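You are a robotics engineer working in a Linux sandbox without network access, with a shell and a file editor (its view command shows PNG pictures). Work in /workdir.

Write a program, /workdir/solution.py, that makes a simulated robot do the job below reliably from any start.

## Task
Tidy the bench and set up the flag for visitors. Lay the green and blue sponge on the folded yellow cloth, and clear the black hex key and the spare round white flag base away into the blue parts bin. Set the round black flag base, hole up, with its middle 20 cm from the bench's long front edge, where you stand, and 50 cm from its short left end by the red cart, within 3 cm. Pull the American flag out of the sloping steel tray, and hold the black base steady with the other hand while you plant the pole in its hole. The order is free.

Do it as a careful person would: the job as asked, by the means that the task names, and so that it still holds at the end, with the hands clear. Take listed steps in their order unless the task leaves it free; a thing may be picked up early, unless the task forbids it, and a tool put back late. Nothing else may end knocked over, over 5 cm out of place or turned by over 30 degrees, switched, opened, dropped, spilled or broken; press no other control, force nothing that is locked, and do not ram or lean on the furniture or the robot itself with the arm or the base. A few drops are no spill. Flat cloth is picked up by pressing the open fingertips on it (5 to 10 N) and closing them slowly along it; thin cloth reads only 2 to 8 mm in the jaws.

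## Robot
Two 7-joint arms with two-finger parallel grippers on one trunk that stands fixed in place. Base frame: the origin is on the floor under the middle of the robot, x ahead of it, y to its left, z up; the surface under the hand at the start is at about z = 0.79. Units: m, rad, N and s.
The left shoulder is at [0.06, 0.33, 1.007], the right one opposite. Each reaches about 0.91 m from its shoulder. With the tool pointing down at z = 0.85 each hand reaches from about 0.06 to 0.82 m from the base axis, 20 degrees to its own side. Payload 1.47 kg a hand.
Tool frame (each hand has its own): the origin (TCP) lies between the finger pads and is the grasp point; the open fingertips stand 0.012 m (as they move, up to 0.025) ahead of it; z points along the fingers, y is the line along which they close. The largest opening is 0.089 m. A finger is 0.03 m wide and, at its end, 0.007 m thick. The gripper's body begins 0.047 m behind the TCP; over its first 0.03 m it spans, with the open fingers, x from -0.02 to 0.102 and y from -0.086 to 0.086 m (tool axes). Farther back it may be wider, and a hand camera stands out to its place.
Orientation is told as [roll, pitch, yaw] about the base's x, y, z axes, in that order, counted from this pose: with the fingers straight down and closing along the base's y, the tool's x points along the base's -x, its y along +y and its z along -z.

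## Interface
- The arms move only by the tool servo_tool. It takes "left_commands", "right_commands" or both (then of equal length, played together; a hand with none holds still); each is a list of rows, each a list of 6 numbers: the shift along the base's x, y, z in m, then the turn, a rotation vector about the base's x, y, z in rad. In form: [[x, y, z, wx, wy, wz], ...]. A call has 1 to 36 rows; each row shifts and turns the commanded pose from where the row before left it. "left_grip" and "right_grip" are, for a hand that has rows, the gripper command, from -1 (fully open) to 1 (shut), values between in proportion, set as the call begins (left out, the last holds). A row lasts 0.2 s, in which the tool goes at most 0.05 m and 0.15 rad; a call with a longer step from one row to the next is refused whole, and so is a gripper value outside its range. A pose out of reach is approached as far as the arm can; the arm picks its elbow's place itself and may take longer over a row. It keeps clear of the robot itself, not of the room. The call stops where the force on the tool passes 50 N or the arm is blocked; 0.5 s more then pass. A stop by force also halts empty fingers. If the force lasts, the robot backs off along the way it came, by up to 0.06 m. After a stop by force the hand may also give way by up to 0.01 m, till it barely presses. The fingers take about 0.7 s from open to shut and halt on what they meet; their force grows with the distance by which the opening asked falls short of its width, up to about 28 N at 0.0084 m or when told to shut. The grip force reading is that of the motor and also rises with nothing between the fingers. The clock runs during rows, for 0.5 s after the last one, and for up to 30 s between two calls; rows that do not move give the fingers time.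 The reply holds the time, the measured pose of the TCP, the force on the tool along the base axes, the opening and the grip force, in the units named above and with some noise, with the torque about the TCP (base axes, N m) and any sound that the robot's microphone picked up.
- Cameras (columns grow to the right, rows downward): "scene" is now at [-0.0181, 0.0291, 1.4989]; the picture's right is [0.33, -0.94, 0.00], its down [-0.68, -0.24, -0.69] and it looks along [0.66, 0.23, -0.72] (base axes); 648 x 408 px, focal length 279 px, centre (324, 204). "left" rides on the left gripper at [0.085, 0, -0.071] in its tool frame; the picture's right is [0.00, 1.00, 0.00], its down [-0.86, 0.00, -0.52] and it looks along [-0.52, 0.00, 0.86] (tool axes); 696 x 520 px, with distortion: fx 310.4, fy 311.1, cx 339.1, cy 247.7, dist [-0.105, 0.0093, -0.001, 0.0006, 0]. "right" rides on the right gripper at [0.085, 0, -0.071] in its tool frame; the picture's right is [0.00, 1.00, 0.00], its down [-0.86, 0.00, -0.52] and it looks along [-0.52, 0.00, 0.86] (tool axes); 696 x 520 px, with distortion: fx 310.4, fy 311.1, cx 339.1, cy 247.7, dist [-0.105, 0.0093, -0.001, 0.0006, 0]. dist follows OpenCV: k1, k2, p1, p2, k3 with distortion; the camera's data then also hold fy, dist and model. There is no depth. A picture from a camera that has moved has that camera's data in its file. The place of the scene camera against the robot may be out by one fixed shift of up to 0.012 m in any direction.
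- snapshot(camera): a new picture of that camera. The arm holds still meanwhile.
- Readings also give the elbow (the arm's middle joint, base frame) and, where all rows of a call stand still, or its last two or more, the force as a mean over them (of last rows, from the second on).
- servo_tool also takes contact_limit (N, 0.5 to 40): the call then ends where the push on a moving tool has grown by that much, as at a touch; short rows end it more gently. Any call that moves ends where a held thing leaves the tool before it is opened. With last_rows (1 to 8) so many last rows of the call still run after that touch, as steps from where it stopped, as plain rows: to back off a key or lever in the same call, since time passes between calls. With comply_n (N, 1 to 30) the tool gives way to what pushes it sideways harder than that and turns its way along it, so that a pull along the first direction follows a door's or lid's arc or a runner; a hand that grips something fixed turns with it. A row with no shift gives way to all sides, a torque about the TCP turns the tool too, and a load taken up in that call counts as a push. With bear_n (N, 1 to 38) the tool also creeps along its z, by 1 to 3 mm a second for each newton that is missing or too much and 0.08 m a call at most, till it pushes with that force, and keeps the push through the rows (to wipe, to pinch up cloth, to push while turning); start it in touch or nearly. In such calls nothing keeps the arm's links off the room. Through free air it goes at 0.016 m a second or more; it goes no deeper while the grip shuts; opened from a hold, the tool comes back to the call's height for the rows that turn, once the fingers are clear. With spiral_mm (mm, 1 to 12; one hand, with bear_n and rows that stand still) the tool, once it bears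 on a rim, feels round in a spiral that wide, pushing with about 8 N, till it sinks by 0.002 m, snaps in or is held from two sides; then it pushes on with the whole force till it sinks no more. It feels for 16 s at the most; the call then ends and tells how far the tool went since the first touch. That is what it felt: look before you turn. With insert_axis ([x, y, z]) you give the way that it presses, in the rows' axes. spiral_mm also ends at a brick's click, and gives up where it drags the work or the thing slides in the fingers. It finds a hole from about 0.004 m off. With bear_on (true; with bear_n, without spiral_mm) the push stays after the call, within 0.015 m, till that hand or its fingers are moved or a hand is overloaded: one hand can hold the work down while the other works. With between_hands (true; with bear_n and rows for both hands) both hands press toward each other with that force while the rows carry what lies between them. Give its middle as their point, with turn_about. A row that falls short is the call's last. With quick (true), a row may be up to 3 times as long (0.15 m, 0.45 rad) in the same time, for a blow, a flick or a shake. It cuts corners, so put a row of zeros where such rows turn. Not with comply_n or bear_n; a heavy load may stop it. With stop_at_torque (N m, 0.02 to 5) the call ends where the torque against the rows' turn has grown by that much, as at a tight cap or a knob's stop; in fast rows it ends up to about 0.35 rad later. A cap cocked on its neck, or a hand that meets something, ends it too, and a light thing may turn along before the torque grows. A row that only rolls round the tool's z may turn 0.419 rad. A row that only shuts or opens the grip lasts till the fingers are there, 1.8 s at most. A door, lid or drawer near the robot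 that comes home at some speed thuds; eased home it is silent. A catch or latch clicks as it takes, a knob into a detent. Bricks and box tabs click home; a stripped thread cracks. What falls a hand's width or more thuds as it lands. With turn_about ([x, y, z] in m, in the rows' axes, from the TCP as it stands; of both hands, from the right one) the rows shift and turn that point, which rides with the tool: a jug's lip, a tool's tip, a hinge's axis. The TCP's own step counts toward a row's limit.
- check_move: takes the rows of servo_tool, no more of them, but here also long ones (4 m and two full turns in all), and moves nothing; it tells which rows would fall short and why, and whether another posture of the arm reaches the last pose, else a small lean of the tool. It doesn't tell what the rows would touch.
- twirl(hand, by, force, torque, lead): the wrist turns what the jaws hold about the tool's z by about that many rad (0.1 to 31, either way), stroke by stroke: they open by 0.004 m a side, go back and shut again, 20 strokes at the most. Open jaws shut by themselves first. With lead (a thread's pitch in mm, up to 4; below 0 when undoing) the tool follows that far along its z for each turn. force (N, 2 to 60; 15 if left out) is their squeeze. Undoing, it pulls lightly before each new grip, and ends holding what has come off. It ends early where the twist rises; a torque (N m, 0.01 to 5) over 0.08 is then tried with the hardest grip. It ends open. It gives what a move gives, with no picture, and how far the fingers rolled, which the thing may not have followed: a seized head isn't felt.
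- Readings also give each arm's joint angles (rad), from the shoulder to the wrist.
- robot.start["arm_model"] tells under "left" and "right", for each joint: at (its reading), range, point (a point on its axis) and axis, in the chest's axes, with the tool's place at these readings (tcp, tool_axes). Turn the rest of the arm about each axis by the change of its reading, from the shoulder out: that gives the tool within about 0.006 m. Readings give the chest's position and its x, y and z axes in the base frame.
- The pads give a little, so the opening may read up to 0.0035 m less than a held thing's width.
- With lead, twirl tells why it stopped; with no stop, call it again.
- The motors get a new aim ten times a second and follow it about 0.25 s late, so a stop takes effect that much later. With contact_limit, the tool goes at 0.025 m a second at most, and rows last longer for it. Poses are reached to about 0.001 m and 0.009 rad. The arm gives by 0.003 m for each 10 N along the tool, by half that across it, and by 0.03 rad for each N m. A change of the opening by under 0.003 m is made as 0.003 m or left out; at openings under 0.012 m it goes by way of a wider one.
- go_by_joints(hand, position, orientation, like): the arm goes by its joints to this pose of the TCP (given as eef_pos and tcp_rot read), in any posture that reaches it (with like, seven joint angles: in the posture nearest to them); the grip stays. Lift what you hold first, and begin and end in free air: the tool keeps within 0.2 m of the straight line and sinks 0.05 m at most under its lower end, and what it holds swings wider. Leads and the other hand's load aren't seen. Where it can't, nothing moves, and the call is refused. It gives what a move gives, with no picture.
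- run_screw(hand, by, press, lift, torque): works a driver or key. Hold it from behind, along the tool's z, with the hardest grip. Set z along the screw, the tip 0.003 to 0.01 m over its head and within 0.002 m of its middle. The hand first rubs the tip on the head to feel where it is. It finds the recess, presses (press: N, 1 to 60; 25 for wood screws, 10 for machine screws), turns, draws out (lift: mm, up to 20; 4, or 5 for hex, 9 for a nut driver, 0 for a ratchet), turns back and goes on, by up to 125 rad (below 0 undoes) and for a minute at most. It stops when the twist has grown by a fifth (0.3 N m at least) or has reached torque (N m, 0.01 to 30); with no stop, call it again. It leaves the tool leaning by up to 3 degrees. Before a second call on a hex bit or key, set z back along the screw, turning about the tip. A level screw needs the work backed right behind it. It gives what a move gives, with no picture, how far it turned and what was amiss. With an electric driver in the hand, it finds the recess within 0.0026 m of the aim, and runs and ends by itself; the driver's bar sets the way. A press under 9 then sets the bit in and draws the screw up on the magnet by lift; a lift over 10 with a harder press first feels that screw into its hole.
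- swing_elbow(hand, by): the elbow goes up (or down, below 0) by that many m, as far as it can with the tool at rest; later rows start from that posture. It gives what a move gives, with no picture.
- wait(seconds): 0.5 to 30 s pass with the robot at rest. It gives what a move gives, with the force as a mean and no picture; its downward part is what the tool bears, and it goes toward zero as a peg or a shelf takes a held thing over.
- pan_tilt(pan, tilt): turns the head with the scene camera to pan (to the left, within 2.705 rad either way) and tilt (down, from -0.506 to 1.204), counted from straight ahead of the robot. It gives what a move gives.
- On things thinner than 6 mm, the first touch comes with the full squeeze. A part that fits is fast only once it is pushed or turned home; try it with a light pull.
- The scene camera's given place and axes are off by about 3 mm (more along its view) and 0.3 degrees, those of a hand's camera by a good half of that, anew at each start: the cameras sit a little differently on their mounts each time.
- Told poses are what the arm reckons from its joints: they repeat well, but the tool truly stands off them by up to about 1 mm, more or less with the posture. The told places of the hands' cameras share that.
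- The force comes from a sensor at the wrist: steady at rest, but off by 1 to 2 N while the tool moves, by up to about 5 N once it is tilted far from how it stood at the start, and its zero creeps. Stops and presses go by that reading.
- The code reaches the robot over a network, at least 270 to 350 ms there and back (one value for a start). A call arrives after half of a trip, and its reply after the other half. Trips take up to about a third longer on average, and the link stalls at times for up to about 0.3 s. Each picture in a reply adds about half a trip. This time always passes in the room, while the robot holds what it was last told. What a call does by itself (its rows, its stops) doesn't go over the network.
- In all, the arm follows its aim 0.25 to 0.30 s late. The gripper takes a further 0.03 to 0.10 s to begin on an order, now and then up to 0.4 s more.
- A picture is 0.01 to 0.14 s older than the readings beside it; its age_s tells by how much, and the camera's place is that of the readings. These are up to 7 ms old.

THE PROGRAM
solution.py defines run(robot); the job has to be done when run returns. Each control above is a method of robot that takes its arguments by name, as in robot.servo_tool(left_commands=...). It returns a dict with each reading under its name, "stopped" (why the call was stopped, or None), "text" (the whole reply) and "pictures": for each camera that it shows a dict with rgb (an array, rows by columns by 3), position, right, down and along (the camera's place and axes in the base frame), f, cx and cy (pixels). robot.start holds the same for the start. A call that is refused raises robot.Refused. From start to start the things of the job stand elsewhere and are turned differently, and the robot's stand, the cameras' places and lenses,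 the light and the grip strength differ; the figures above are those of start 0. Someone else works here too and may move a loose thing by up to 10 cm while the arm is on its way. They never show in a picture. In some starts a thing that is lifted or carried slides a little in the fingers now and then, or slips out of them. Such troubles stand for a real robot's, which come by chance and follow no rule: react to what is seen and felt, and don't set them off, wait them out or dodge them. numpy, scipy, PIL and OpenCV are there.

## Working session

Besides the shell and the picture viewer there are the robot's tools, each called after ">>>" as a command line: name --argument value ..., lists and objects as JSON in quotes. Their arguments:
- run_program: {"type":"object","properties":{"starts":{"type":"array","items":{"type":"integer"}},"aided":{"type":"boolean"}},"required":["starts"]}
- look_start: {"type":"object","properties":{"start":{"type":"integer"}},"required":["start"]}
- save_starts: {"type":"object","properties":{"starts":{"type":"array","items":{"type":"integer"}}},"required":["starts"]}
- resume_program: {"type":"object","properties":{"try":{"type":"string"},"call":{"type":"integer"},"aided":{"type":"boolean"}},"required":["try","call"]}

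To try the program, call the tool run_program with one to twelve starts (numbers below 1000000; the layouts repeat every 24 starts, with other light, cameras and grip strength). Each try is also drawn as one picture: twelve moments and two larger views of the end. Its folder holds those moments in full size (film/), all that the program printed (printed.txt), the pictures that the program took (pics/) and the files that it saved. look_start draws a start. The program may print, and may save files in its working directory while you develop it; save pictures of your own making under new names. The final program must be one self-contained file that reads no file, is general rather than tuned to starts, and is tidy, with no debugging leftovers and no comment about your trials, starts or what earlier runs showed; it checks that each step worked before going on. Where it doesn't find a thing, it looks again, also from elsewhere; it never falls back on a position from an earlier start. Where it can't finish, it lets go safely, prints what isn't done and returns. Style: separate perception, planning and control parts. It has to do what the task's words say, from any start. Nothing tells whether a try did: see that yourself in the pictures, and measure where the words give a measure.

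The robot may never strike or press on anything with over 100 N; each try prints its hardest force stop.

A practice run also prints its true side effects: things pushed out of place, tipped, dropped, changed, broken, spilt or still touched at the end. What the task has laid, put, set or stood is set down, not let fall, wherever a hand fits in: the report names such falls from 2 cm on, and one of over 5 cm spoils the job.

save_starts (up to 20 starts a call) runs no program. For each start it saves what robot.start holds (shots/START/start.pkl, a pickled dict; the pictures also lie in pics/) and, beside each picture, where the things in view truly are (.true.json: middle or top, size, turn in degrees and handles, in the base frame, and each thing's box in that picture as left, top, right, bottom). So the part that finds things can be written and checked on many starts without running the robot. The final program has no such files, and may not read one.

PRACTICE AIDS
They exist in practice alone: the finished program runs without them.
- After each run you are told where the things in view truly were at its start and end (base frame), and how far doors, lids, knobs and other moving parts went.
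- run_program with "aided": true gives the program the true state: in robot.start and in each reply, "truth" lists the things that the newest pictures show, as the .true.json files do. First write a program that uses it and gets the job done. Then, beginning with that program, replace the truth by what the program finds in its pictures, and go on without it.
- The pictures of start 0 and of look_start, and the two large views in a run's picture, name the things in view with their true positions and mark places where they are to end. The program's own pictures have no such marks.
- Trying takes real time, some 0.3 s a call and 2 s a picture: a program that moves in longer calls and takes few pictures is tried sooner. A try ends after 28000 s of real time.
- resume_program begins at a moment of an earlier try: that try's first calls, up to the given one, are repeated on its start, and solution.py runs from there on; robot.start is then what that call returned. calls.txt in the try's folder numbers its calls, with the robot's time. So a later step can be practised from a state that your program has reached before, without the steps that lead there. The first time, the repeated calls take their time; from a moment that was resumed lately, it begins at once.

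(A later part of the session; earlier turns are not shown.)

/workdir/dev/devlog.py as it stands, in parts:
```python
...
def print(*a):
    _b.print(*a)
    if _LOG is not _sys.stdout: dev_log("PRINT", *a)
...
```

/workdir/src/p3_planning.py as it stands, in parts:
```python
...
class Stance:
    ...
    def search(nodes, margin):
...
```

```bash
cd /workdir; sed -n 370,720p src/p2_perception.py
```

```text
            return mean_seen(np.clip(np.max(inside, 0) - near - shading, -1, 1), least_seen)

        def sharpness(centre):
            inside, outside = self.rings(sheet, layer, centre, (-0.0018, 0.0018))
            return np.nansum(np.clip(inside - outside, -1, 2))

        filled = cv2.blur(np.nan_to_num(np.minimum(layer, 2 * self.contrast)), (int(0.05 / step),) * 2)
        likely = (filled > 0.2 * self.contrast) & within(area, sheet.points) & on_top(bench, sheet.points)
        centres = sheet.points[::2, ::2][likely[::2, ::2]][:, :2]
        if not len(centres):
            return None
        centre, _ = climb(sharpness, centres[np.argmax(score(centres))], (0.002, 0.002), 3, 4)
        return Place(np.r_[centre, z], 0.0, float(score(centre)))

    def find(self, view, bench, area, z):
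        return self.search(view, bench, area, z, 24)

    def rate(self, view, bench, place):
        if view.sees(place.to_base(ring(DISC_RADIUS, DISC_THICK))) < 0.3:
            return None
        found = self.search(view, bench, around(place.point, 0.007), place.point[2], 8)
        return found.quality if found else 0.0


def darkness(sheet):
    colourful = (np.abs(sheet.red) > 0.2) | (np.abs(sheet.blue - 0.05) > 0.27)
    return np.where(colourful, -0.1, 2.5 * sheet.blue - sheet.light)


def whiteness(sheet):
    return sheet.light - 1.5 * (np.abs(sheet.blue - 0.07) + np.abs(sheet.red))


class KeyFinder:
    """Finds the hex key as a dark L, by stations that stand out from both their sides: ten on the long arm
    and three on the short one; four more, beyond its ends, must not. Its place is the middle of the long arm,
    with yaw toward the bend; its form is 1, or -1 if it lies mirrored."""
    least_quality, least_rating = 0.8, 0.5

    def __init__(self):
        half = KEY_LONG / 2
        stations = np.array([(a, 0) for a in np.linspace(0.004 - half, half - 0.012, 10)]
                            + [(half, b) for b in (0.012, 0.020, KEY_SHORT - 0.005)]
                            + [(-half - 0.01, 0), (half + 0.012, 0), (half, KEY_SHORT + 0.01), (half, -0.011)])
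        across = 0.007 * np.array([(0, 1)] * 10 + [(1, 0)] * 3 + [(0, 1)] * 2 + [(1, 0)] * 2)
        self.probes = np.stack([stations, stations + across, stations - across])

    def layer(self, view, area, z):
        """A sheet, and a layer of it in which the key is a ridge."""
        sheet = Sheet.level(view, widen(area, 0.07), z + KEY_THICK / 2, 0.001)
        colour = np.maximum(np.abs(sheet.red) - 0.15, 0) + np.maximum(-sheet.blue - 0.12, 0)
        return sheet, cv2.blur(1.5 * np.clip(sheet.blue, -0.15, 0.15) - sheet.light - 2 * colour, (3, 3))

    def ridges(self, sheet, layer, centres, yaw, form):
        """How far each station stands out from both its sides; nan where it is hidden."""
        points = centres[..., None, None, :] + (self.probes * (1, form)) @ turn(UP * yaw)[:2, :2].T
        middle, left, right = np.moveaxis(sheet.read(layer, points), -2, 0)
        tints = sheet.read(sheet.tint, points[..., 1:, :, :])
        unlike = 0.5 * np.abs(left - right) + np.maximum(np.ptp(tints, axis=-2) - 0.08, 0)
        return middle - np.maximum(left, right) - unlike

    def score(self, sheet, layer, centres, yaw, form, full=0.15):
        r = np.clip(self.ridges(sheet, layer, centres, yaw, form) / full, -0.5, 1)
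        return (0.6 * mean_seen(r[..., :10], 7) + 0.4 * mean_seen(r[..., 10:13], 2.5)
                - 0.4 * mean_seen(np.maximum(r[..., 13:], 0), 4))

    def find(self, view, bench, area, z):
        sheet, layer = self.layer(view, area, z)
        thin = narrow_peaks(layer, 13)
        crest = (thin > 0.12) & (thin >= cv2.dilate(thin, square(3)) * 0.97)
        layer = np.where(sheet.clear, layer, np.nan)
        centres = sheet.points[crest & sheet.clear & within(area, sheet.points) & on_top(bench, sheet.points, 0.005)]
        if not len(centres):
            return None
        centres = centres[np.unique(np.round(centres / 0.002), axis=0, return_index=True)[1], :2]
        centres = centres[np.argsort(-sheet.read(thin, centres))[:2500]]
        leads = []
        for yaw, form in itertools.product(np.radians(np.arange(0, 360, 4)), (1, -1)):
            scores = self.score(sheet, layer, centres, yaw, form)
            leads.append((scores.max(), *centres[np.argmax(scores)], yaw, form))
        found = []
        for _, x, y, yaw, form in sorted(leads, reverse=True)[:5]:
            state, _ = climb(lambda s, f=form: self.score(sheet, layer, s[:2], s[2], f, 0.6),
                             (x, y, yaw), (0.002, 0.002, 0.03), 2)
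            quality = float(self.score(sheet, layer, state[:2], state[2], form))
            found.append(Place(np.r_[state[:2], z], state[2], quality, form))
        return max(found, key=lambda place: place.quality)

    def rate(self, view, bench, place):
        sheet, layer = self.layer(view, around(place.point, 0.0), place.point[2])
        centres = place.to_base(box((0,), np.linspace(-0.006, 0.006, 13), (0,)))[:, :2]
        ridges = np.vstack([self.ridges(sheet, np.where(sheet.clear, layer, np.nan), centres, place.yaw + slant,
                                        place.form)[:, :10] for slant in (-0.05, 0, 0.05)])
        if np.isfinite(ridges).sum(1).max() < 3:
            return None
        return float(mean_seen(np.clip(ridges / 0.1, -0.5, 1), 3).max())


def plane_through(a, b, c):
    normal = unit(np.cross(b - a, c - a))
    return np.r_[normal, -normal @ a]


def nearest_in(planes, point):
    """The point nearest to the given one that lies in all these planes."""
    planes = np.array(planes)
    return point - np.linalg.pinv(planes[:, :3], 0.05) @ (planes[:, :3] @ point + planes[:, 3])


def pole_in(planes, guess):
    """The pole nearest to the guess that lies in all these planes."""
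    tip, upper = (nearest_in(planes, guess.at(distance)) for distance in (0.0, POLE_GRIP))
    return replace(guess, tip=tip, axis=unit(upper - tip))


def sideways_slope(layer):
    return cv2.Sobel(cv2.GaussianBlur(layer, (0, 0), 0.8, sigmaY=1.5), cv2.CV_32F, 1, 0) / 8


def rod_strength(sheet):
    """How much each cell looks like the middle of a beige rod that runs down the sheet."""
    edges = np.hypot(sideways_slope(sheet.light), 2 * sideways_slope(sheet.blue))
    half = int(round(POLE_RADIUS / sheet.step))
    light, red, blue = (cv2.blur(layer, (half + 2, 7)) for layer in (sheet.light, sheet.red, sheet.blue))
    beige = np.maximum(ramp(-blue, -0.05, 0.12), 0.7 * ramp(light - sheet.view.glare, -0.08, 0.02))
    beige *= ramp(0.25 - np.abs(red - 0.06), 0, 0.1) * ramp(blue, -0.7, -0.5)
    both = np.sqrt(np.roll(edges, half, 1) * np.roll(edges, -half, 1))
    return (beige * both / (both + 0.04)).astype(np.float32)


def sight_pole(view, guess, span, reach, lean):
    """The plane in which a camera sees the bare pole, or None. It is sought over a span of its
    length, within a reach to each side of the guess and within a lean against it."""
    sheet = Sheet.facing(view, guess.at(np.mean(span)), guess.axis, (span[1] - span[0], 2 * reach), 0.0005)
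    strength = np.where(sheet.clear, rod_strength(sheet) - 0.15, 0).astype(np.float32)
    rows = np.arange(len(strength), dtype=np.float32)[:, None]
    from_middle = rows - rows.mean()

    def along(layer, columns, slope):
        cells = np.broadcast_arrays(np.float32(columns + slope * from_middle), rows)
        return cv2.remap(layer, np.dstack(cells), None, cv2.INTER_CUBIC)

    slopes = np.arange(-lean, lean, 2 / len(rows))
    sums = np.array([along(strength, np.arange(strength.shape[1]), slope).sum(0) for slope in slopes])
    best, column = np.unravel_index(np.argmax(sums), sums.shape)
    (column, slope), total = climb(lambda line: along(strength, *line).sum(), (column, slopes[best]),
                                   (0.5, 1 / len(rows)), 3)
    seen = along(sheet.clear.astype(np.float32), column, slope).sum()
    dev_log("pole line", "rival", round(float(np.delete(sums, np.arange(max(int(column) - 16, 0), min(int(column) + 16, sums.shape[1])), 1).max(initial=0)) * sheet.step, 4), round(total * sheet.step, 4), round(total / max(seen, 1), 2), "seen", round(seen * sheet.step, 3), "off", round(column * sheet.step - reach, 4), "slope", round(slope, 3))  #DEV
    if total * sheet.step < 0.008 or total < 0.2 * seen:
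        return None
    ends = [sheet.corner + np.array([rows.mean() + s, column + slope * s]) * sheet.step @ sheet.axes for s in (-50, 50)]
    return plane_through(view.position, *ends)


def with_tip(view, pole):
    """The pole with its end where the camera sees it end, or None if that isn't in sight."""
    sheet = Sheet.facing(view, pole.tip, pole.axis, (0.11, 0.02), 0.0005)
    strength = rod_strength(sheet)[:, 18:23].max(1)
    full = np.percentile(strength, 80)
    row = np.argmin(np.cumsum((strength - 0.55 * full) * sheet.clear[:, 20]))
    dev_log("tip", round(float(full), 2), round((row + 1) * sheet.step - 0.055, 4), "".join(str(int(min(s, 0.99) * 10)) if c else "." for s, c in zip(strength[::3], sheet.clear[::3, 20])))  #DEV
    if full < 0.2 or not 6 < row < len(strength) - 20 or not sheet.clear[row - 6:row + 12, 20].all():
        return None
    sight = abs(unit(view.position - pole.tip) @ pole.axis)
    near_rim = POLE_RADIUS * sight / np.sqrt(1 - sight ** 2)
    return replace(pole, tip=pole.at((row + 1) * sheet.step - 0.055 + near_rim))


def sight_base(view, place, reach):
    """The upright plane through the camera, within a reach of the place, that mirrors a flag base's edges best."""
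    sheet = Sheet.facing(view, place.point + UP * 0.015, UP, (0.17, 0.13), 0.0004)
    near = sheet.outline(parts_of("black", place, 0.003 + reach)[:1]) & sheet.clear
    smooth = cv2.GaussianBlur(sheet.light, (0, 0), 0.8, sigmaY=1.5)
    edges = (cv2.Sobel(smooth, cv2.CV_32F, 1, 0) + 1j * cv2.Sobel(smooth, cv2.CV_32F, 0, 1)) * near
    rows, columns = np.nonzero(near)
    weights = np.abs(np.cos(np.angle(edges[rows, columns])))

    def likeness(span):
        pairs = -edges[rows, columns] * edges[rows, (span - columns) % near.shape[1]]
        return np.sum(weights * np.sqrt(np.abs(pairs)) * np.maximum(np.cos(np.angle(pairs)), 0) ** 4)

    spans = near.shape[1] - 1 + np.arange(-int(2 * reach / sheet.step), int(2 * reach / sheet.step) + 1)
    scores = np.array([likeness(span) for span in spans])
    best = 1 + np.argmax(scores[1:-1])
    before, peak, after = scores[best - 1:best + 2]
    span = spans[best] + np.clip(0.5 * (after - before) / (2 * peak - before - after + 1e-9), -1, 1)
    middle = sheet.corner + span / 2 * sheet.step * sheet.axes[1]
    dev_log("base line", round(span / 2 * sheet.step - 0.065, 4), "peak", round(peak / (np.median(scores) + 1e-9), 2))  #DEV
    return plane_through(view.position, middle, middle + UP)


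class FlagSight:
    """What a view shows of the fallen flag: its stripes, its gold top, and thin pale lines near them."""

    def __init__(self, view, bench):
        sheet = self.sheet = Sheet.level(view, widen(work_area(bench), 0.15), BENCH_Z + 0.03, 0.0015)
        changes = cv2.morphologyEx((is_red(sheet) & sheet.clear).astype(np.uint8), cv2.MORPH_GRADIENT, square(3))
        striped = cv2.blur((changes & (sheet.light > 0)).astype(np.float32), (21, 21))
        self.stripes = next(iter(sheet.blobs((striped > 0.2) & sheet.over(bench, -0.15), 0.0006)), None)
        weakest_colour = sheet.light - (sheet.red + sheet.blue) / 3 + np.minimum(np.minimum(sheet.red, sheet.blue), 0)
        bench_edge = sheet.over(bench, -0.008) & ~sheet.over(bench, 0.008)
        pale = narrow_peaks(weakest_colour, 11) * ((striped < 0.12) & (np.abs(sheet.red) < 0.25) & ~bench_edge)
        gold = narrow_peaks(ramp(-sheet.blue, 0.4, 0.7) * (np.abs(sheet.red - 0.31) < 0.28), 17)
        self.marks = [np.where(sheet.clear, mark, np.nan) for mark in (
            ramp(pale, 0.1, 0.35), cv2.dilate(gold, square(4)), cv2.dilate(ramp(striped, 0.15, 0.25), square(31)))]
        crests = (pale > 0.2) & (pale > 0.8 * cv2.dilate(pale, square(3))) & sheet.clear
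        self.lines = [] if self.stripes is None else self.planes_along(
            crests & within(around(self.stripes, 0.3), sheet.points))

    def planes_along(self, crests):
        """The planes through the camera that hold the longest straight runs of these cells."""
        sheet, planes = self.sheet, []
        runs = cv2.HoughLinesP(crests.astype(np.uint8), 1, np.pi / 360, 20, minLineLength=25, maxLineGap=12)
        ends = [] if runs is None else sheet.corner + runs.reshape(-1, 2, 2)[..., ::-1] * sheet.step @ sheet.axes
        cells = sheet.points[crests]
        for a, b in sorted(ends, key=lambda pair: -np.linalg.norm(pair[0] - pair[1])):
            if all(np.abs(np.array([a, b]) @ plane[:3] + plane[3]).max() > 0.004 for plane in planes):
                offsets, along = cells - (a + b) / 2, unit(b - a)
                near = cells[(np.abs(offsets @ np.cross(UP, along)) < 0.004)
                             & (np.abs(offsets @ along) < np.linalg.norm(b - a) / 2 + 0.01)]
                middle = near.mean(0)
                along = np.linalg.svd(near - middle, full_matrices=False)[2][0]
                planes.append(plane_through(sheet.view.position, middle, middle + along))
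        return planes[:20]

    def rate(self, line, stations):
        """How well the flag fits, with its stations begun at each point of a line that is spaced like them."""
        spots = self.sheet.view.cast(line, self.sheet.corner[2])[:, :2]
        pale, gold, striped = (sliding_window_view(self.sheet.read(mark, spots), len(stations)) for mark in self.marks)
        bare = mean_seen(pale[:, (stations > 0) & (stations < POLE_BARE)], 30)
        beyond = mean_seen(pale[:, stations < -0.003], 4)
        top = mean_seen(gold[:, stations > POLE_LENGTH - 0.021], 4)
        cloth = mean_seen(striped[:, (stations > POLE_BARE) & (stations < POLE_BARE + 0.05)], 8)
        return (bare + 0.5 * top - 0.4 * beyond) * (0.4 + 0.6 * cloth)


def find_stripes(sights):
    """Where the lines of sight to the stripes meet."""
    return nearest_in([plane_through(sight.sheet.view.position, sight.stripes, sight.stripes + aside)
                       for sight in sights for aside in np.eye(3)[:2]], sights[0].stripes)


def find_fallen_flag(sights):
    """The pole, at any slope, that fits two or more sights best; None unless it fits them well."""
    stripes, stations = find_stripes(sights), np.arange(-0.021, POLE_LENGTH, 0.003)
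    best, pole = 0.0, None
    for one, two in itertools.combinations(sights, 2):
        for a, b, sign in itertools.product(one.lines, two.lines, (1, -1)):
            middle, axis = nearest_in([a, b], stripes), sign * unit(np.cross(a[:3], b[:3]) + 1e-9)
            if abs(a[:3] @ b[:3]) > 0.95 or np.linalg.norm(middle - stripes) > 0.14 or axis[2] < -0.45:
                continue
            line = middle + np.arange(-0.36, 0.22, 0.003)[:, None] * axis
            scores = sum(sight.rate(line, stations) for sight in sights)
            tips = line[:len(scores)] - stations[0] * axis
            lowest = tips[:, 2] + min(axis[2] * POLE_LENGTH, 0) - BENCH_Z
            scores *= (lowest > -0.012) & (lowest < 0.06)
            if scores.max() > best:
                aside = unit(np.cross(UP, axis))
                best, pole = scores.max(), Pole(tips[np.argmax(scores)], axis,
                                                aside if aside @ (stripes - middle) > 0 else -aside)
    dev_log("fallen fit", len(sights), round(float(best), 2), [len(s.lines) for s in sights]); pole and dev_pole("fallen", pole)  #DEV
    return pole if best > 1.9 + 0.2 * len(sights) else None


SPONGE_FORMS = (SPONGE, (SPONGE[0], SPONGE[2], SPONGE[1]), (SPONGE[1], SPONGE[2], SPONGE[0]))
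FINDERS = {
    "bin": ColouredFinder(is_blue, bin_votes, {None: BIN_WALLS + [block((0.14, 0.09, 0.005))]},
                          0.004, np.arange(24) * np.pi / 12, 0.72),
    "cloth": ColouredFinder(is_yellow, cloth_votes, {None: PARTS["cloth"]}, 0.003, np.arange(6) * np.pi / 12, 0.65),
    "block": ColouredFinder(is_wood, plain_votes(is_wood), {None: PARTS["block"][:1]}, 0.002, (-0.2, 0, 0.2), 0.45),
    "scale": ColouredFinder(is_slate, plain_votes(is_slate), {None: PARTS["scale"]}, 0.012, (-0.15, 0, 0.15), 0.68),
    "sponge": ColouredFinder(is_sponge, sponge_votes, {form: [block(form)] for form in SPONGE_FORMS},
                             0.0012, np.arange(12) * np.pi / 12, 0.8),
    "white": DiscFinder(whiteness, 0.4, 0.7),
    "black": DiscFinder(darkness, 0.14, 0.6),
    "key": KeyFinder()}


def best_of(places):
    return max(filter(None, places), key=lambda place: place.quality, default=None)


class Scene:
    """What is known of the bench and of the things on it."""

    def __init__(self, bench):
        self.bench = bench
        self.places = {}
        self.flag_solids = [bench.to_base(OVER_TRAY)]
        self.tray = [half_spaces(bench.to_base(part)) for part in TRAY]
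        self.surrounds = [half_spaces(bench.to_base(part)) for part in SURROUNDS]
        self.trunk = [half_spaces(part) for part in TRUNK]

    def goal(self):
        return self.bench.to_base((*GOAL_ON_BENCH, 0))

    def upright_in_tray(self):
        """A pole that stands square on the tray's upper end: where to begin looking for the flag."""
        return Pole(np.array(TRAY_TOP_CORNER), unit(TRAY_NORMAL), np.array(TRAY_FLY)).out_of(
            self.bench.point, turn(UP * self.bench.yaw))

    def lies_on(self, support, point, margin=0.0):
        if support not in self.places:
            return False
        size = {"cloth": CLOTH, "bin": BIN}[support]
        return bool(np.all(np.abs(self.places[support].to_local(point)[:2]) < np.array(size[:2]) / 2 - margin))

    def is_home(self, name, neatly=False):
        """Whether a thing lies where the job wants it."""
        point = self.places[name].point
        if HOMES[name] is None:
            return np.linalg.norm((point - self.goal())[:2]) < 0.018
        return self.lies_on(HOMES[name], point, 0.03 + 0.012 * neatly if name == "sponge" else 0.005)

    def things(self, without=(), margin=0.0):
        return [half_spaces(part) for name, place in self.places.items() if name not in without
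                for part in parts_of(name, place, margin)]

    def solids(self, without=()):
        flag = [] if "flag" in without else [half_spaces(part) for part in self.flag_solids]
        return self.tray + self.surrounds + self.trunk * ("trunk" not in without) + self.things(without) + flag

    def masked(self, name, view):
        """The view without the other things, which could hide this one or be taken for it."""
        harmless = (name, "cloth", "key") + ("bin",) * (name == "white")
        return view.behind(self.surrounds + self.things(harmless, 0.005))

    def find_in(self, name, view, area):
        """A sighting in one view; where that falls on the cloth or the bin, one at that height."""
        finder, view = FINDERS[name], self.masked(name, view)
        place = finder.find(view, self.bench, area, BENCH_Z)
        for support, heights in SUPPORTS.items() if place and name in HOMES else ():
            points = [view.cast(place.point, BENCH_Z + height) for height in heights]
            if self.lies_on(support, points[0]):
                return best_of(finder.find(view, self.bench, around(point, 0.05), point[2]) for point in points)
        return place

    def find(self, name, views, area=None):
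        """The best sighting of a thing in these views, or None."""
        place = best_of(self.find_in(name, view, work_area(self.bench) if area is None else area) for view in views)
        return place if place and place.quality >= FINDERS[name].least_quality else None

    def is_gone(self, name, view):
        """Whether the view shows that a thing is no longer where it was."""
        rating = FINDERS[name].rate(self.masked(name, view), self.bench, self.places[name])
        dev_log("rate", name, rating)  #DEV
        return rating is not None and rating < FINDERS[name].least_rating
```

```bash
cd /workdir; cat dev/build.py dev/devlog.py dev/fake.py dev/ed.py dev/sum.py dev/lg.sh dev/exp12.py; cat dev/exp_args.json
```

```text
import sys,glob,re
final='final' in sys.argv
parts=[open(f).read().rstrip('\n')+'\n' for f in sorted(glob.glob('/workdir/src/p*.py'))]
if final:
    s='\n\n'.join(parts); s=''.join(l for l in s.splitlines(True) if not l.rstrip().endswith('#DEV'))
else:
    s='\n\n'.join(parts[:1]+[open('/workdir/dev/devlog.py').read()]+parts[1:])
    for a in sys.argv[1:]:
        if a.endswith('.py'): s+='\n\n'+open(a).read()
compile(s,'solution.py','exec'); open('/workdir/solution.py','w').write(s); print(len(s.splitlines()),'lines')
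import time as _time, pickle as _pickle
np.set_printoptions(precision=4, suppress=True, linewidth=220)
DEV = {"n": 0, "truth": {}, "t0": _time.process_time(), "pics": 0, "bench_y": None}
import builtins as _b, os as _os, sys as _sys
_LOG = _sys.stdout if _os.environ.get("DEVOUT") or _os.getcwd() == "/workdir" and __name__ == "solution" else open("log.txt", "w", buffering=1)
def dev_log(*a):
    _b.print(f"[{DEV['n']:3d}]", *a, file=_LOG)
def print(*a):
    _b.print(*a)
    if _LOG is not _sys.stdout: dev_log("PRINT", *a)
def dev_truth(reply):
    tr = reply.get("truth") if hasattr(reply, "get") else None
    if not tr: return
    things = tr["things"] if isinstance(tr, dict) and "things" in tr else tr
    if isinstance(things, dict): things = [t for v in things.values() for t in (v["things"] if isinstance(v, dict) else v)]
    for t in things:
        if not isinstance(t, dict): continue
        n = {'folded cleaning cloth': 'cloth', 'parts bin': 'bin', 'hex key': 'key', 'pin block': 'block', 'small american flag': 'flag', "black stand's hole": 'hole'}.get(t["name"], t["name"])
        if n == 'flag desk stand': DEV["truth"].setdefault('_stands', []).append(t); DEV["truth"]['_stands'] = DEV["truth"]['_stands'][-2:]
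        DEV["truth"][n] = t
def dev_call(body, control, args, reply):
    DEV["n"] += 1
    dev_truth(reply)
    if control == "snapshot":
        cam = args["camera"]
        _pickle.dump({"readings": {k: v for k, v in body.readings.items() if k not in ("pictures", "text")}, "truth": reply.get("truth"), "holds": {s: h and dict(h.__dict__, place=getattr(h, 'place', None) and h.place.__dict__) for s, h in body.holds.items()}}, open(f"state_{DEV['n']:03d}.pkl", "wb"))
        dev_log("   snap", cam); return
    side = args.get("hand") or ("left" if "left_commands" in args else "right")
    extra = {k: (round(v, 2) if isinstance(v, float) else v) for k, v in args.items() if k not in ("hand", "position", "orientation", "like", "left_commands", "right_commands")}
    sound = [l for l in reply["text"].split("\n") if "sound" in l.lower() or "heard" in l.lower() or "spiral" in l.lower() or "felt" in l.lower()]
    dev_log("  ", control[:5], side[0], extra or "", "p", body.reading(side, "eef_pos"), "w", body.width(side), "gf", body.reading(side, "grip_force"), "F", body.reading(side, "ft_force"), "t", reply["time"], "cpu", round(_time.process_time() - DEV["t0"]), ("STOP " + str(reply["stopped"])) if reply["stopped"] else "", sound or "")
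def dev_seen(job, name, place):
    if not DEV["truth"]: dev_truth(job.start)
    if place is None: return dev_log("seen", name, None)
    T = DEV["truth"]; t = T.get(name); e = ""
    if name in ("white", "black") and T.get('_stands'):
        t = min(T['_stands'], key=lambda t: np.linalg.norm(np.array(t["centre"][:2]) - place.point[:2]))
    if t and "centre" in t:
        c = np.array(t["centre"][:2])
        if name == "key" and "yaw" in t: c = c + .0155 * heading(np.radians(t['yaw'] - 90))[:2] - .001 * heading(np.radians(t['yaw']))[:2]
        e = f"err {np.round((place.point[:2] - c) * 1e3, 1)} tyaw {t.get('yaw')} tilt {t.get('tilt')}"
    dev_log("seen", name, place.point, f"yaw {np.degrees(place.yaw):.0f} q {place.quality:.2f}", place.form, e)
def dev_bench(job):
    dev_log("bench", job.scene.bench.point, round(np.degrees(job.scene.bench.yaw), 2), "goal", job.scene.goal())
def dev_plan(name, side, st, relay=False):
    z = st.axes[:, 2]
    dev_log("PLAN", name, side, "relay" if relay else "", "cost", round(float(st.cost), 2), st.point, "z", np.round(z, 2), "x", np.round(st.axes[:, 0], 2), "back", st.back, "q", np.round(st.joints, 2))
def dev_resume(robot, cls, start_no):
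    """A job object for a resumed try: the arm model and the scene come from the saved start."""
    class Fake:
        Refused = robot.Refused
        start = _pickle.load(open(f"/workdir/shots/{start_no}/start.pkl", "rb"))
    job = cls(Fake()); pictures = [Fake.start["pictures"][s] for s in SIDES]
    job.scene = Scene(job.bench_from(dict(zip(SIDES, pictures))))
    job.notice(FINDERS, [job.view(s, p) for s, p in zip(SIDES, pictures)])
    job.body.robot = robot; job.body.call("wait", seconds=0.5)
    return job
def dev_pole(what, pole):
    t = DEV["truth"].get("flag")
    dev_log("pole", what, pole.tip, pole.axis, "centre", pole.at(0.139), "truth", t and (t["centre"], t.get("tilt")), DEV["truth"].get("hole", {}).get("top"))
def dev_trace(trouble):
    import traceback
    if not isinstance(trouble, Mishap): print("CRASH", traceback.format_exc())
# plans from the start pictures only, no robot
import sys,pickle,time,json
sys.path.insert(0,'/workdir'); import solution as S; from solution import *
class R:
    class Refused(Exception): pass
def job_for(s):
    r=R(); r.start=pickle.load(open(f'/workdir/shots/{s}/start.pkl','rb'))
    S.DEV['truth'].clear()
    for c in ('left','right'): dev_truth({'truth':json.load(open(f'/workdir/shots/{s}/pics/000_{c}.true.json'))})
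    j=Planter(r); j.park=lambda side:None; j.aim=lambda *a,**k:None; j.survey(); return j
if __name__=='__main__':
  for s in map(int,sys.argv[1:]):
    print('=====',s); t=time.time(); j=job_for(s)
    j.body.spheres=lambda side:whole_arm(j.body.arms[side],Hand(0.05),q:=parking_joints(j.body.arms[side]),*(x[0] for x in j.body.arms[side].pose(q)))
    for n in HOMES:
        t=time.time()
        if n not in j.scene.places: continue
        plan=j.plan_move(n,True)
        if not plan: print('NOPLAN',n); continue
        side,g,relay=plan; t1=time.time()-t; pl=j.scene.places.pop(n); hold=Hold(n,pl,g.point,g.axes); arm=j.body.arms[side]
        sts=j.settings(side,hold,j.free_spots(n) if relay else j.targets(n),g.working_joints); room=j.room(side); res='HIGH'; st=sts[0]
        for k,c in enumerate(distinct(sts)[:6]):
            r=low_route(arm,Hand(jaws_for(n,pl).squeeze+0.005,hold.spheres()),room,j.scene.bench,(g.point+g.back*0.012/0.11,g.axes),c,g.point[2])
            if r and can_follow(arm,room,g.working_joints,*r): res=f"{k} "+''.join('%x'%int(round(z*100)) for z in r[0][:,2]-g.point[2]); st=c; break
        print('RES',n,side,'relay'*relay,f'{g.cost:.2f} {st.cost:.2f} z {g.axes[:,2].round(2)} y {g.axes[2,1]:.2f} spin {np.degrees(turn_between(g.axes,st.axes)[2]):.0f}',res,f'{t1:.1f} {time.time()-t-t1:.1f}s')
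        j.scene.places[n]=replace(pl,point=st.target.point,yaw=st.target.yaw)
P1,P2,P3,P4,P5=['/workdir/src/'+n for n in ('p1_shapes.py','p2_perception.py','p3_planning.py','p4_control.py','p5_job.py')]
def sub(p,a,b):
    s=open(p).read(); assert s.count(a)==1,(p,s.count(a),a); open(p,'w').write(s.replace(a,b))
def between(p,a,b,new):
    s=open(p).read(); assert s.count(a)==1,(p,s.count(a),a); i=s.index(a); j=s.index(b,i+1) if b else len(s); open(p,'w').write(s[:i]+new+s[j:])
# condensed log: sum.py RUN [starts...] [-v]
import sys,glob,re,os
v='-v' in sys.argv; a=[x for x in sys.argv[1:] if x!='-v']
for d in sorted(glob.glob(f'/workdir/runs/{int(a[0]):03d}_*'),key=lambda d:int(d.split('start')[-1])):
    s=d.split('start')[-1]
    if a[1:] and s not in a[1:]: continue
    f=d+'/log.txt' if os.path.exists(d+'/log.txt') else d+'/printed.txt'
    print('=====',s); taps=0; out=[]
    for l in open(f):
        l=l.rstrip(); n=l[:5]
        if ' tap ' in l: taps+=1
        elif 'PLAN' in l:
            m=re.search(r'PLAN (.*?) (left|right) (relay)? ?cost (\S+)',l); out.append(f'{n}{m[1]}/{m[2][0]}{"R" if m[3] else ""} {m[4]}')
        elif 'STOP' in l:
            if 'changed by as much' not in l: out.append('\n  !!'+l[:30]+l[l.index('STOP'):][:150]+'\n')
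            elif v: out.append(n+'touch')
        elif 'seen' in l and 'pole' not in l:
            m=re.search(r'seen (\w+) .*err \[ *(\S+) +(\S+) *\]',l)
            if l.endswith('None') and 'q' not in l: out.append(n+'no '+l.split('seen ')[1].split()[0])
            elif m and max(abs(float(m[2])),abs(float(m[3])))>7: out.append(f'{n}ERR {m[1]} {m[2]} {m[3]}')
        elif 'rate' in l:
            r=l.split()[-1]
            if r=='None' or float(r)<0.75: out.append(n+l[6:26])
        elif 'REFUSED' in l: out.append(n+'refused')
        elif 'PRINT' in l or not l.startswith('['): out.append('\n  !!'+l[:200]+'\n')
        elif 'set down' in l: out.append('dn '+l.split()[-1])
        elif 'depth' in l: out.append(f'taps {taps} depth {float(l.split()[-2])*1e3:.0f}'); taps=0
        elif "['" in l and 'thud' in l: out.append('\n  !!'+n+l[l.index("['"):]+'\n')
    print('; '.join(out))
#!/bin/bash
# short log of a run folder (default: newest)
d=${1:-$(ls -d /workdir/runs/* | tail -1)}; [ -d "$d" ] || d=$(ls -d /workdir/runs/$1* | tail -1)
grep -vE "^\[ *[0-9]+\] +(servo|go_by|snap|wait)|^\[  0\] seen|route" $d/log.txt | sed -E 's/ x \[[^]]*\] back \[[^]]*\]//' | cut -c1-${2:-190}
def run(robot):
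    """Drop practice: lets the flag fall at given spots, and recovers it each time."""
    import json
    args = json.load(open("/workdir/dev/exp_args.json"))
    job = dev_resume(robot, Job, args["start"]); sc, body = job.scene, job.body
    sc.places.pop("key", None); sc.places.pop("white", None)
    sc.places["sponge"] = Place(sc.places["cloth"].point + UP * CLOTH[2], 0.0, 1.0, SPONGE)
    sc.places["black"] = Place(sc.goal())
    job.undone = {"flag": "no"}
    if args.get("fallen"): job.flag_left_tray = True; sc.flag_solids = []
    drops, plant = list(args["drops"]), job.plant
    def dropping():
        if drops:
            x, y, z, bearing = drops.pop(0); t = sc.bench.to_base((x, y, z))
            st = job.stances("left", body.hand("left"), job.room("left", alone=True), [Stance(t, tool_axes(bearing + d, SLANT), np.zeros(3), abs(d)) for d in (0, -.3, .3, -.6, .6, -1, 1)], near=body.joints("left"))
            job.park("right")
            if st: job.travel("left", st[0].joints)
            dev_log("DROP", x, y, z, bearing, bool(st))
            body.grip("left", 0.03)
        return plant()
    job.plant = dropping
    for _ in range(args.get("rounds", 2)): job.attempt(("flag",))
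    job.make_safe(); print(job.undone)
{"start":8,"drops":[[0.2,-0.5,0.2,0.0],[0.3,-0.3,0.3,-0.5],[0.12,-0.55,0.2,0.5],[0.25,-0.2,0.3,0.2],[0.3,-0.62,0.25,-0.3]]}
```

```bash
cd /workdir; cp -r src /tmp/src_bak_g; python3 dev/sum.py 38 75 | cut -c1-1500; grep -nE "PLAN white" runs/038_start75/log.txt | cut -c1-120; awk '/PLAN white/{f=1} f' runs/038_start75/log.txt | head -60 | cut -c1-230
```

```text
===== 75
[  2]sponge/l 3.47; [ 11]sponge low/l 0.33; dn 0.0095; [ 21]key/l 0.02; [ 31]key low/l 2.85; dn -0.0069; [ 41]ERR key -20. 2.3; [ 41]black/r 0.0; [ 49]rate black 0.7289509; [ 51]black low/r 0.11; 
  !![ 52]    servo r  p [ 0.5289 -STOP stopped in row 21 (right hand): the held thing left the tool; the commanded pose is now the measured one
; 
  !![ 52] PRINT With the black base: the right hand lost what it held.
; [ 56]black/l 0.0; [ 66]black low/l 0.3; dn 0.0003; [ 74]white/l 0.28; [ 82]white low/l 1.03; dn 0.0619; [ 94]white HIGH/l 1.1; 
  !![ 95]    go_by l  p [0.4719 0.STOP stopped (left hand): the held thing left the tool; the commanded pose is now the measured one ['heard: thud']
; 
  !![ 95] PRINT With the white base: the left hand lost what it held.
; [ 98]no white; [101]no white; [104]ERR bin -7.1 -5.5; [104]no white; [107]no white; [109]no white; [113]no white; [116]no white; [119]no white; [122]no white; [125]no white; [127]no white; [131]no white; [134]no white; [137]no white; [140]no white; [143]no white; [146]no white; [149]no white; [152]no white; [156]no white; [159]no white; [164]pole/l 0.74; [171]steady/r 0.24; [171]plant/l 2.24; 
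  !![178]    servo l  p [ 0.5066 -STOP stopped in row 6 (left hand): the held thing left the tool; the commanded pose is now the measured one
; 
  !![178] PRINT With the flag: the left hand lost what it held.
; [186]pole/l 0.07; 
  !![196] PRINT With the flag: the left hand lost what it held.
; [208]pole/l 0.07; [219]flag low/l 1.04; dn 0.0012; [236]pole/l 1.48; [247]steady/r 0.38; [247]plant/l 2.64; taps 3 depth 24; [295]no white; [298]no white; [301]no white; [304]no white; [307]no white; [310]no white; [312]no white; [315]no white; [318]no white; [321]no white; [324]no white; [327]no white; [329]no white; [332]no white; [335]no white; [338]no white; [341]no white; [344]no white; 
  !![345] PRINT Not done: putting the white base in the bin (the white base was not found).

123:[ 74] PLAN white left  cost 0.28 [0.6343 0.2048 0.8296] z [-0.05  0.2  -0.98] x [ 0.25 -0.94 -0.21] back [0.   0.   
136:[ 82] PLAN white low left  cost 1.03 [ 0.3781 -0.1323  0.843 ] z [-0.06  0.2  -0.98] x [ 0.33 -0.92 -0.21] back [0. 
153:[ 94] PLAN white HIGH left  cost 1.1 [ 0.3784 -0.1468  0.843 ] z [-0.08  0.19 -0.98] x [ 0.4  -0.89 -0.21] back [0. 
[ 74] PLAN white left  cost 0.28 [0.6343 0.2048 0.8296] z [-0.05  0.2  -0.98] x [ 0.25 -0.94 -0.21] back [0.   0.   0.11] q [ 0.29  0.51 -0.01  1.41 -0.18  1.33 -0.98]
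[ 75]    servo l {'left_grip': -0.12} p [ 0.5137 -0.065   0.9454] w 0.0496 gf 0.1 F [-0.2  0.1  0.4] t 210.8 cpu 39  
[ 76]    go_by l  p [0.6348 0.2053 0.9393] w 0.0496 gf 0.1 F [-0.2  0.1  0.5] t 213.3 cpu 39  
[ 77]    snap left
[ 77] seen white [0.6335 0.2047 0.79  ] yaw 0 q 1.00 None err [-0.5  0.7] tyaw 108.0 tilt 0
[ 78]    servo l  p [0.6334 0.2047 0.9401] w 0.0496 gf 0.1 F [-0.4  0.3  0.4] t 215.0 cpu 39  
[ 79]    servo l {'contact_limit': 4} p [0.633  0.2046 0.8306] w 0.0496 gf 0.0 F [0.  0.3 0.7] t 221.4 cpu 39  
[ 80]    snap left
[ 80] rate white 0.7773741017217222
[ 81]    servo l {'left_grip': 1.0} p [0.6331 0.2046 0.831 ] w 0.018 gf 27.6 F [ 0.1 -0.1  1. ] t 224.0 cpu 40  
[ 82]    servo l  p [0.6326 0.205  0.8436] w 0.018 gf 27.6 F [-0.4  0.  -0.8] t 225.7 cpu 40  
[ 82] route [3 3 3 3 3 3 3 3 3 3 3 3 3 3 3 3 3 3 3 3 3 3 5 6 7 9 9 9 9]
[ 82] route ends at [ 0.84  0.52  0.2   1.45 -0.15  1.39 -0.16]
[ 82] PLAN white low left  cost 1.03 [ 0.3781 -0.1323  0.843 ] z [-0.06  0.2  -0.98] x [ 0.33 -0.92 -0.21] back [0.   0.   0.12] q [ 0.59  0.56  0.57  1.35 -0.32  1.53 -0.07]
[ 83]    servo l  p [0.479  0.0014 0.8599] w 0.0139 gf 27.8 F [-0.4 -0.5 -0.8] t 235.0 cpu 41  
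[ 84]    servo l  p [ 0.3777 -0.1322  0.9209] w 0.0139 gf 27.7 F [ 0.  -0.4 -0.4] t 241.3 cpu 41  
[ 84] arrived at [ 0.82  0.52  0.23  1.45 -0.16  1.39 -0.16]
[ 85]    snap left
[ 85] rate bin 0.8766878151944038
[ 86]    servo l  p [ 0.3788 -0.1318  0.9197] w 0.0139 gf 28.1 F [-0.2 -0.2 -0.4] t 243.0 cpu 41  
[ 87]    servo l {'contact_limit': 4} p [ 0.3782 -0.1319  0.9049] w 0.0139 gf 27.6 F [0.  0.2 0.4] t 244.9 cpu 41 STOP stopped in row 6 (left hand): the force on the tool changed by as much as was asked; the commanded pose now lie
[ 87] set down at 0.0619
[ 88]    servo l  p [ 0.377  -0.1326  0.9617] w 0.0139 gf 28.2 F [ 0.1  0.1 -1.1] t 246.2 cpu 41  
[ 89]    go_by l  p [ 0.3883 -0.1326  0.9565] w 0.0139 gf 27.5 F [ 0.1 -0.2 -0.5] t 248.8 cpu 42  
[ 90]    go_by l  p [0.5351 0.27   1.0827] w 0.0139 gf 28.5 F [ 0.   0.3 -0.1] t 250.6 cpu 42  
[ 91]    go_by l  p [0.3293 0.5707 1.1572] w 0.0133 gf 27.5 F [ 0.2 -0.4 -0.4] t 252.6 cpu 42  
[ 92]    go_by r  p [ 0.3856 -0.1297  1.0709] w 0.0201 gf 0.1 F [ 0.2 -0.3 -0.4] t 255.1 cpu 42  
[ 93]    snap right
[ 93] seen bin [ 0.3827 -0.1471  0.79  ] yaw 174 q 0.94 None err [ 2.7 -3.1] tyaw -96.0 tilt 0
[ 94]    go_by r  p [ 0.3285 -0.5721  1.1559] w 0.0201 gf 0.0 F [-0.3 -0.6 -1.1] t 258.1 cpu 42  
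[ 94] PLAN white HIGH left  cost 1.1 [ 0.3784 -0.1468  0.843 ] z [-0.08  0.19 -0.98] x [ 0.4  -0.89 -0.21] back [0.   0.   0.12] q [ 0.63  0.61  0.56  1.26 -0.32  1.56  0.02]
[ 95]    go_by l  p [0.4719 0.4353 1.1192] w 0.0 gf 22.5 F [ 3.3 -7.8 -2.3] t 259.7 cpu 42 STOP stopped (left hand): the held thing left the tool; the commanded pose is now the measured one ['heard: thud']
[ 95] PRINT With the white base: the left hand lost what it held.
[ 96]    servo l {'left_grip': 0.55} p [0.4657 0.4503 1.1235] w 0.0201 gf 0.1 F [-0.2  0.   0.4] t 261.5 cpu 42  
[ 97]    go_by l  p [0.4798 0.4351 1.058 ] w 0.0201 gf 0.0 F [-0.1  0.1  0. ] t 263.6 cpu 43  
[ 98]    snap left
[ 98] seen white None
[ 99]    go_by l  p [0.3292 0.5698 1.1572] w 0.0201 gf 0.0 F [-0.1 -0.5  0.1] t 266.7 cpu 44  
[100]    go_by r  p [ 0.7171 -0.2424  0.9693] w 0.0201 gf 0.2 F [-0.2 -0.5 -0.8] t 268.7 cpu 44  
[101]    snap right
[101] seen white None
[102]    go_by r  p [ 0.33   -0.5701  1.1568] w 0.0201 gf 0.0 F [ 0.  -0.6 -0.4] t 273.1 cpu 45  
[103]    go_by l  p [0.597  0.1534 1.0583] w 0.0201 gf 0.1 F [-0.4 -0.2  0.3] t 275.4 cpu 45  
[104]    snap left
[104] seen bin [ 0.3729 -0.1495  0.79  ] yaw 174 q 0.98 None err [-7.1 -5.5] tyaw -96.0 tilt 0
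[104] seen white None
[105]    go_by l  p [0.3303 0.5692 1.1572] w 0.0201 gf 0.1 F [-0.2  0.   0.2] t 280.1 cpu 46  
[106]    go_by r  p [ 0.5366 -0.1383  1.0583] w 0.0201 gf 0.1 F [-0.4 -0.7 -0.4] t 283.2 cpu 46  
[107]    snap right
[107] seen white None
[108]    go_by r  p [0.6388 0.0171 0.997 ] w 0.0201 gf 0.1 F [-0.1  0.8 -0.6] t 288.8 cpu 47  
[109]    snap right
[109] seen white None
[110]    go_by r  p [ 0.5896 -0.4051  1.0927] w 0.0201 gf 0.1 F [ 0.6 -0.2 -1.6] t 292.5 cpu 48  
[111]    go_by r  p [ 0.3293 -0.5702  1.1571] w 0.0201 gf 0.0 F [-0.1 -1.1 -0.7] t 295.0 cpu 48  
[112]    go_by l  p [0.6466 0.2604 1.0426] w 0.0201 gf 0.1 F [ 0.3 -0.2  0.3] t 298.9 cpu 48  
[113]    snap left
[113] seen white None
[114]    go_by l  p [0.3307 0.57   1.1567] w 0.0201 gf 0.1 F [ 0.4 -0.3  0.2] t 304.4 cpu 49  
[115]    go_by r  p [ 0.4663 -0.4106  1.0583] w 0.0201 gf 0.1 F [-0.4 -0.1 -0.6] t 305.9 cpu 49  
```

```bash
cd /workdir; python3 - <<'E'
# all holds in all whole runs: width history between a successful close and the let go
import glob,re,os
import numpy as np
for d in sorted(glob.glob('runs/03[1289]_*')+glob.glob('runs/02[2-9]_*')+glob.glob('runs/030_*')):
    f=d+'/log.txt'
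    if not os.path.exists(f): continue
    name=None; hist={'l':None,'r':None}
    for l in open(f):
        m=re.search(r'PLAN (\w+)',l)
        if m and m[1] in('sponge','key','white','black','pole','steady'): name=m[1]
        m=re.search(r'^\[ *(\d+)\] +(servo|go_by) (\w) (\{.*?\})? *p .*? w (\S+) gf (\S+)',l)
        if not m: continue
        s=m[3]; w=float(m[5]); g=m[4] or ''
        if '_grip' in g:
            if hist[s] and len(hist[s][1])>2:
                ws=np.array(hist[s][1]); 
                if hist[s][0] in('white','black','sponge') and ws[0]>0.003 and np.ptp(ws)>0.0008: print(d[5:],hist[s][0],hist[s][2],(ws*1e3).round(1))
            hist[s]=(name,[w],m[1]) if float(m[6])>1.5 else None
        elif hist[s]: hist[s][1].append(w)
E
```

```text
022_start10 sponge 10 [35.3 34.9 34.4 34.4 34.4 34.4 34.9]
022_start10 black 61 [23.9 23.9  0. ]
022_start10 white 91 [24.4 24.4 24.4 23.1 23.1 23.1 18.1]
022_start11 black 53 [18.9 18.9  0. ]
022_start11 black 66 [18.5 18.5  0. ]
022_start3 sponge 10 [34.7 33.7 33.7 33.7 33.7 33.7 33.3]
022_start3 white 97 [18.2 18.2 18.2 18.2 18.2 16.5 16.5]
022_start4 white 86 [18.5 18.5 18.5 17.6 17.6 17.6 17.6]
022_start9 sponge 10 [35.3 34.1 33.5 34.1 34.1 34.1 34.4]
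031_start26 black 61 [23.9 17.6 17.6 17.6 17.6 17.6]
031_start26 white 78 [23.9 23.9 23.9 23.9 23.9 23.9 17.2]
031_start28 white 70 [18.4 18.4  0. ]
031_start32 white 76 [18.1 18.1 18.1 17.  17.  17.  17. ]
031_start33 sponge 10 [35.7 34.7 34.3 34.3 34.3 34.3 34.3]
031_start33 white 70 [24.1 23.5 23.5 23.5 23.5 23.5 17.3]
031_start34 white 66 [23.9 23.9  0. ]
031_start35 sponge 10 [36.  34.6 34.6 34.6 34.6 34.6 34.6]
032_start33 sponge 10 [36.4 35.4 34.7 34.7 34.7 34.7 35.4]
032_start34 black 49 [24.3 24.3  0. ]
032_start50 white 82 [24. 24.  0.]
032_start51 sponge 10 [35.2 34.8 34.4 34.4 34.4 34.4 34.8]
032_start52 sponge 15 [36.1 35.3 35.3 35.3 35.3 35.3 35.6]
032_start52 white 107 [24.4 24.4 24.1 22.7 22.7 22.7 22.4]
038_start72 white 64 [18.4 18.4 16.7 16.7 16.7 16.7 16.7]
038_start74 white 87 [23.7 23.7 23.7 23.7 23.7 23.7 17.3]
038_start75 sponge 10 [35.7 34.7 34.  34.  34.  34.  34. ]
038_start75 black 50 [23.1 23.1  0. ]
038_start75 white 81 [18.  18.  13.9 13.9 13.9 13.9 13.9 13.9 13.9 13.3  0. ]
038_start79 black 50 [24.1 24.1  0. ]
038_start79 white 84 [18.3 18.3 18.3 17.1 17.1 17.1 17.1]
038_start81 sponge 10 [34.7 34.  33.7 33.7 33.7 33.7 34. ]
038_start81 black 51 [24.5 18.  18.  18.  18.  18. ]
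038_start81 white 69 [23.9 23.9 23.9 23.9 23.9 23.9 17.3]
038_start82 black 67 [23.9 23.9  0. ]
038_start82 white 98 [24.4 19.2  0. ]
038_start82 white 111 [23.9 23.9 23.7 23.7 23.7 23.7 18.3]
038_start83 black 78 [18.  18.  16.5 16.5 16.5 16.5]
```

```bash
cd /workdir; grep -l HIGH runs/03[128]_*/log.txt | while read f; do echo $f $(grep HIGH $f | cut -c1-60); done; python3 dev/sum.py 38 80 74 81 | cut -c1-900
```

```text
runs/038_start74/log.txt [136] PLAN flag HIGH left cost 1.58 [0.3811 0.0211 0.8182]
runs/038_start75/log.txt [ 94] PLAN white HIGH left cost 1.1 [ 0.3784 -0.1468 0.843
===== 74
[  0]no scale; [  6]no scale; [  9]no scale; [  9]sponge/l 0.89; [ 19]sponge low/l 0.31; dn 0.0056; [ 29]key/l 0.08; [ 39]key low/l 3.03; 
  !![ 40]    servo l  p [0.4422 0.STOP stopped in row 24 (left hand): the held thing left the tool; the commanded pose is now the measured one
; 
  !![ 40] PRINT With the hex key: the left hand lost what it held.
; [ 44]key/l 0.52; [ 54]key low/l 2.77; dn -0.0057; [ 63]no key; [ 63]black/l 0.0; [ 71]black low/l 0.1; dn 0.0004; [ 79]white/l 0.3; [ 86]rate white 0.6619881; [ 88]white low/l 1.11; dn 0.0074; [103]pole/l 0.68; [110]steady/r 0.33; [110]plant/l 1.72; [116]no black; [116]rate black 0.4934304; 
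  !![120] PRINT With the flag: the pole does not sit in the hand as it should.
; [120]steady/r 0.33; [120]plant/l 1.44; [129]no black; [129]rate black 0.4981340; 
  !![133] PRINT With the flag: the pole does not sit in the hand as it should.
; [136]flag HIGH/l 1.58; dn 0.0812; [140]flag low/l 0.92; dn 0.0811; [144]flag low/l 0.96; dn 0.0797; [148]flag low/l 0.98; dn 0.0011; [169]pole/l 2.98; [182]steady/r 0.26; [182]plant/l 3.0; 
  !![192] PRINT With the flag: the pole has shifted in the hand.
; [192]steady/r 0.26; [192]plant/l 2.04; taps 3 depth 31; taps 3 depth 31; 
  !![244] PRINT With the flag: the pole did not go into the hole.
; [244]steady/r 0.25; [244]plant/l 2.48; [248]refused; [255]no black; [255]rate black 0.5756475; taps 3 depth 30; taps 3 depth 24; [318]rate white 0.7167614; 
  !![319] PRINT The bench is tidy and the flag stands.

===== 80
[  2]sponge/r 0.95; [ 11]sponge low/r 0.22; dn 0.0053; [ 22]key/l 1.42; [ 30]rate key 0.100495368; [ 35]black/r 0.0; [ 43]black low/r 0.08; dn -0.0001; [ 57]white/l 0.29; [ 65]white low/l 0.97; dn 0.0088; [ 77]no key; [ 80]no key; [ 83]no key; [ 86]no key; [ 94]pole/l 0.81; [101]steady/r 0.22; [101]plant/l 2.12; taps 5 depth 24; 
  !![153] PRINT Not done: putting the hex key in the bin (no hand can get at the hex key).

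===== 81
[  2]sponge/l 2.81; [ 11]sponge low/l 0.32; dn 0.0067; [ 21]key/l 0.06; [ 32]key low/l 2.85; dn -0.0063; [ 42]ERR key -16.2 -5.2; [ 42]black/r 0.0; [ 50]rate black 0.7154784; [ 52]black low/r 0.1; dn 0.0016; [ 60]white/l 0.28; [ 70]white low/l 0.97; dn 0.0084; [ 86]pole/l 0.77; [ 93]steady/r 0.36; [ 93]plant/l 1.91; taps 17 depth 24; 
  !![190] PRINT The bench is tidy and the flag stands.
```

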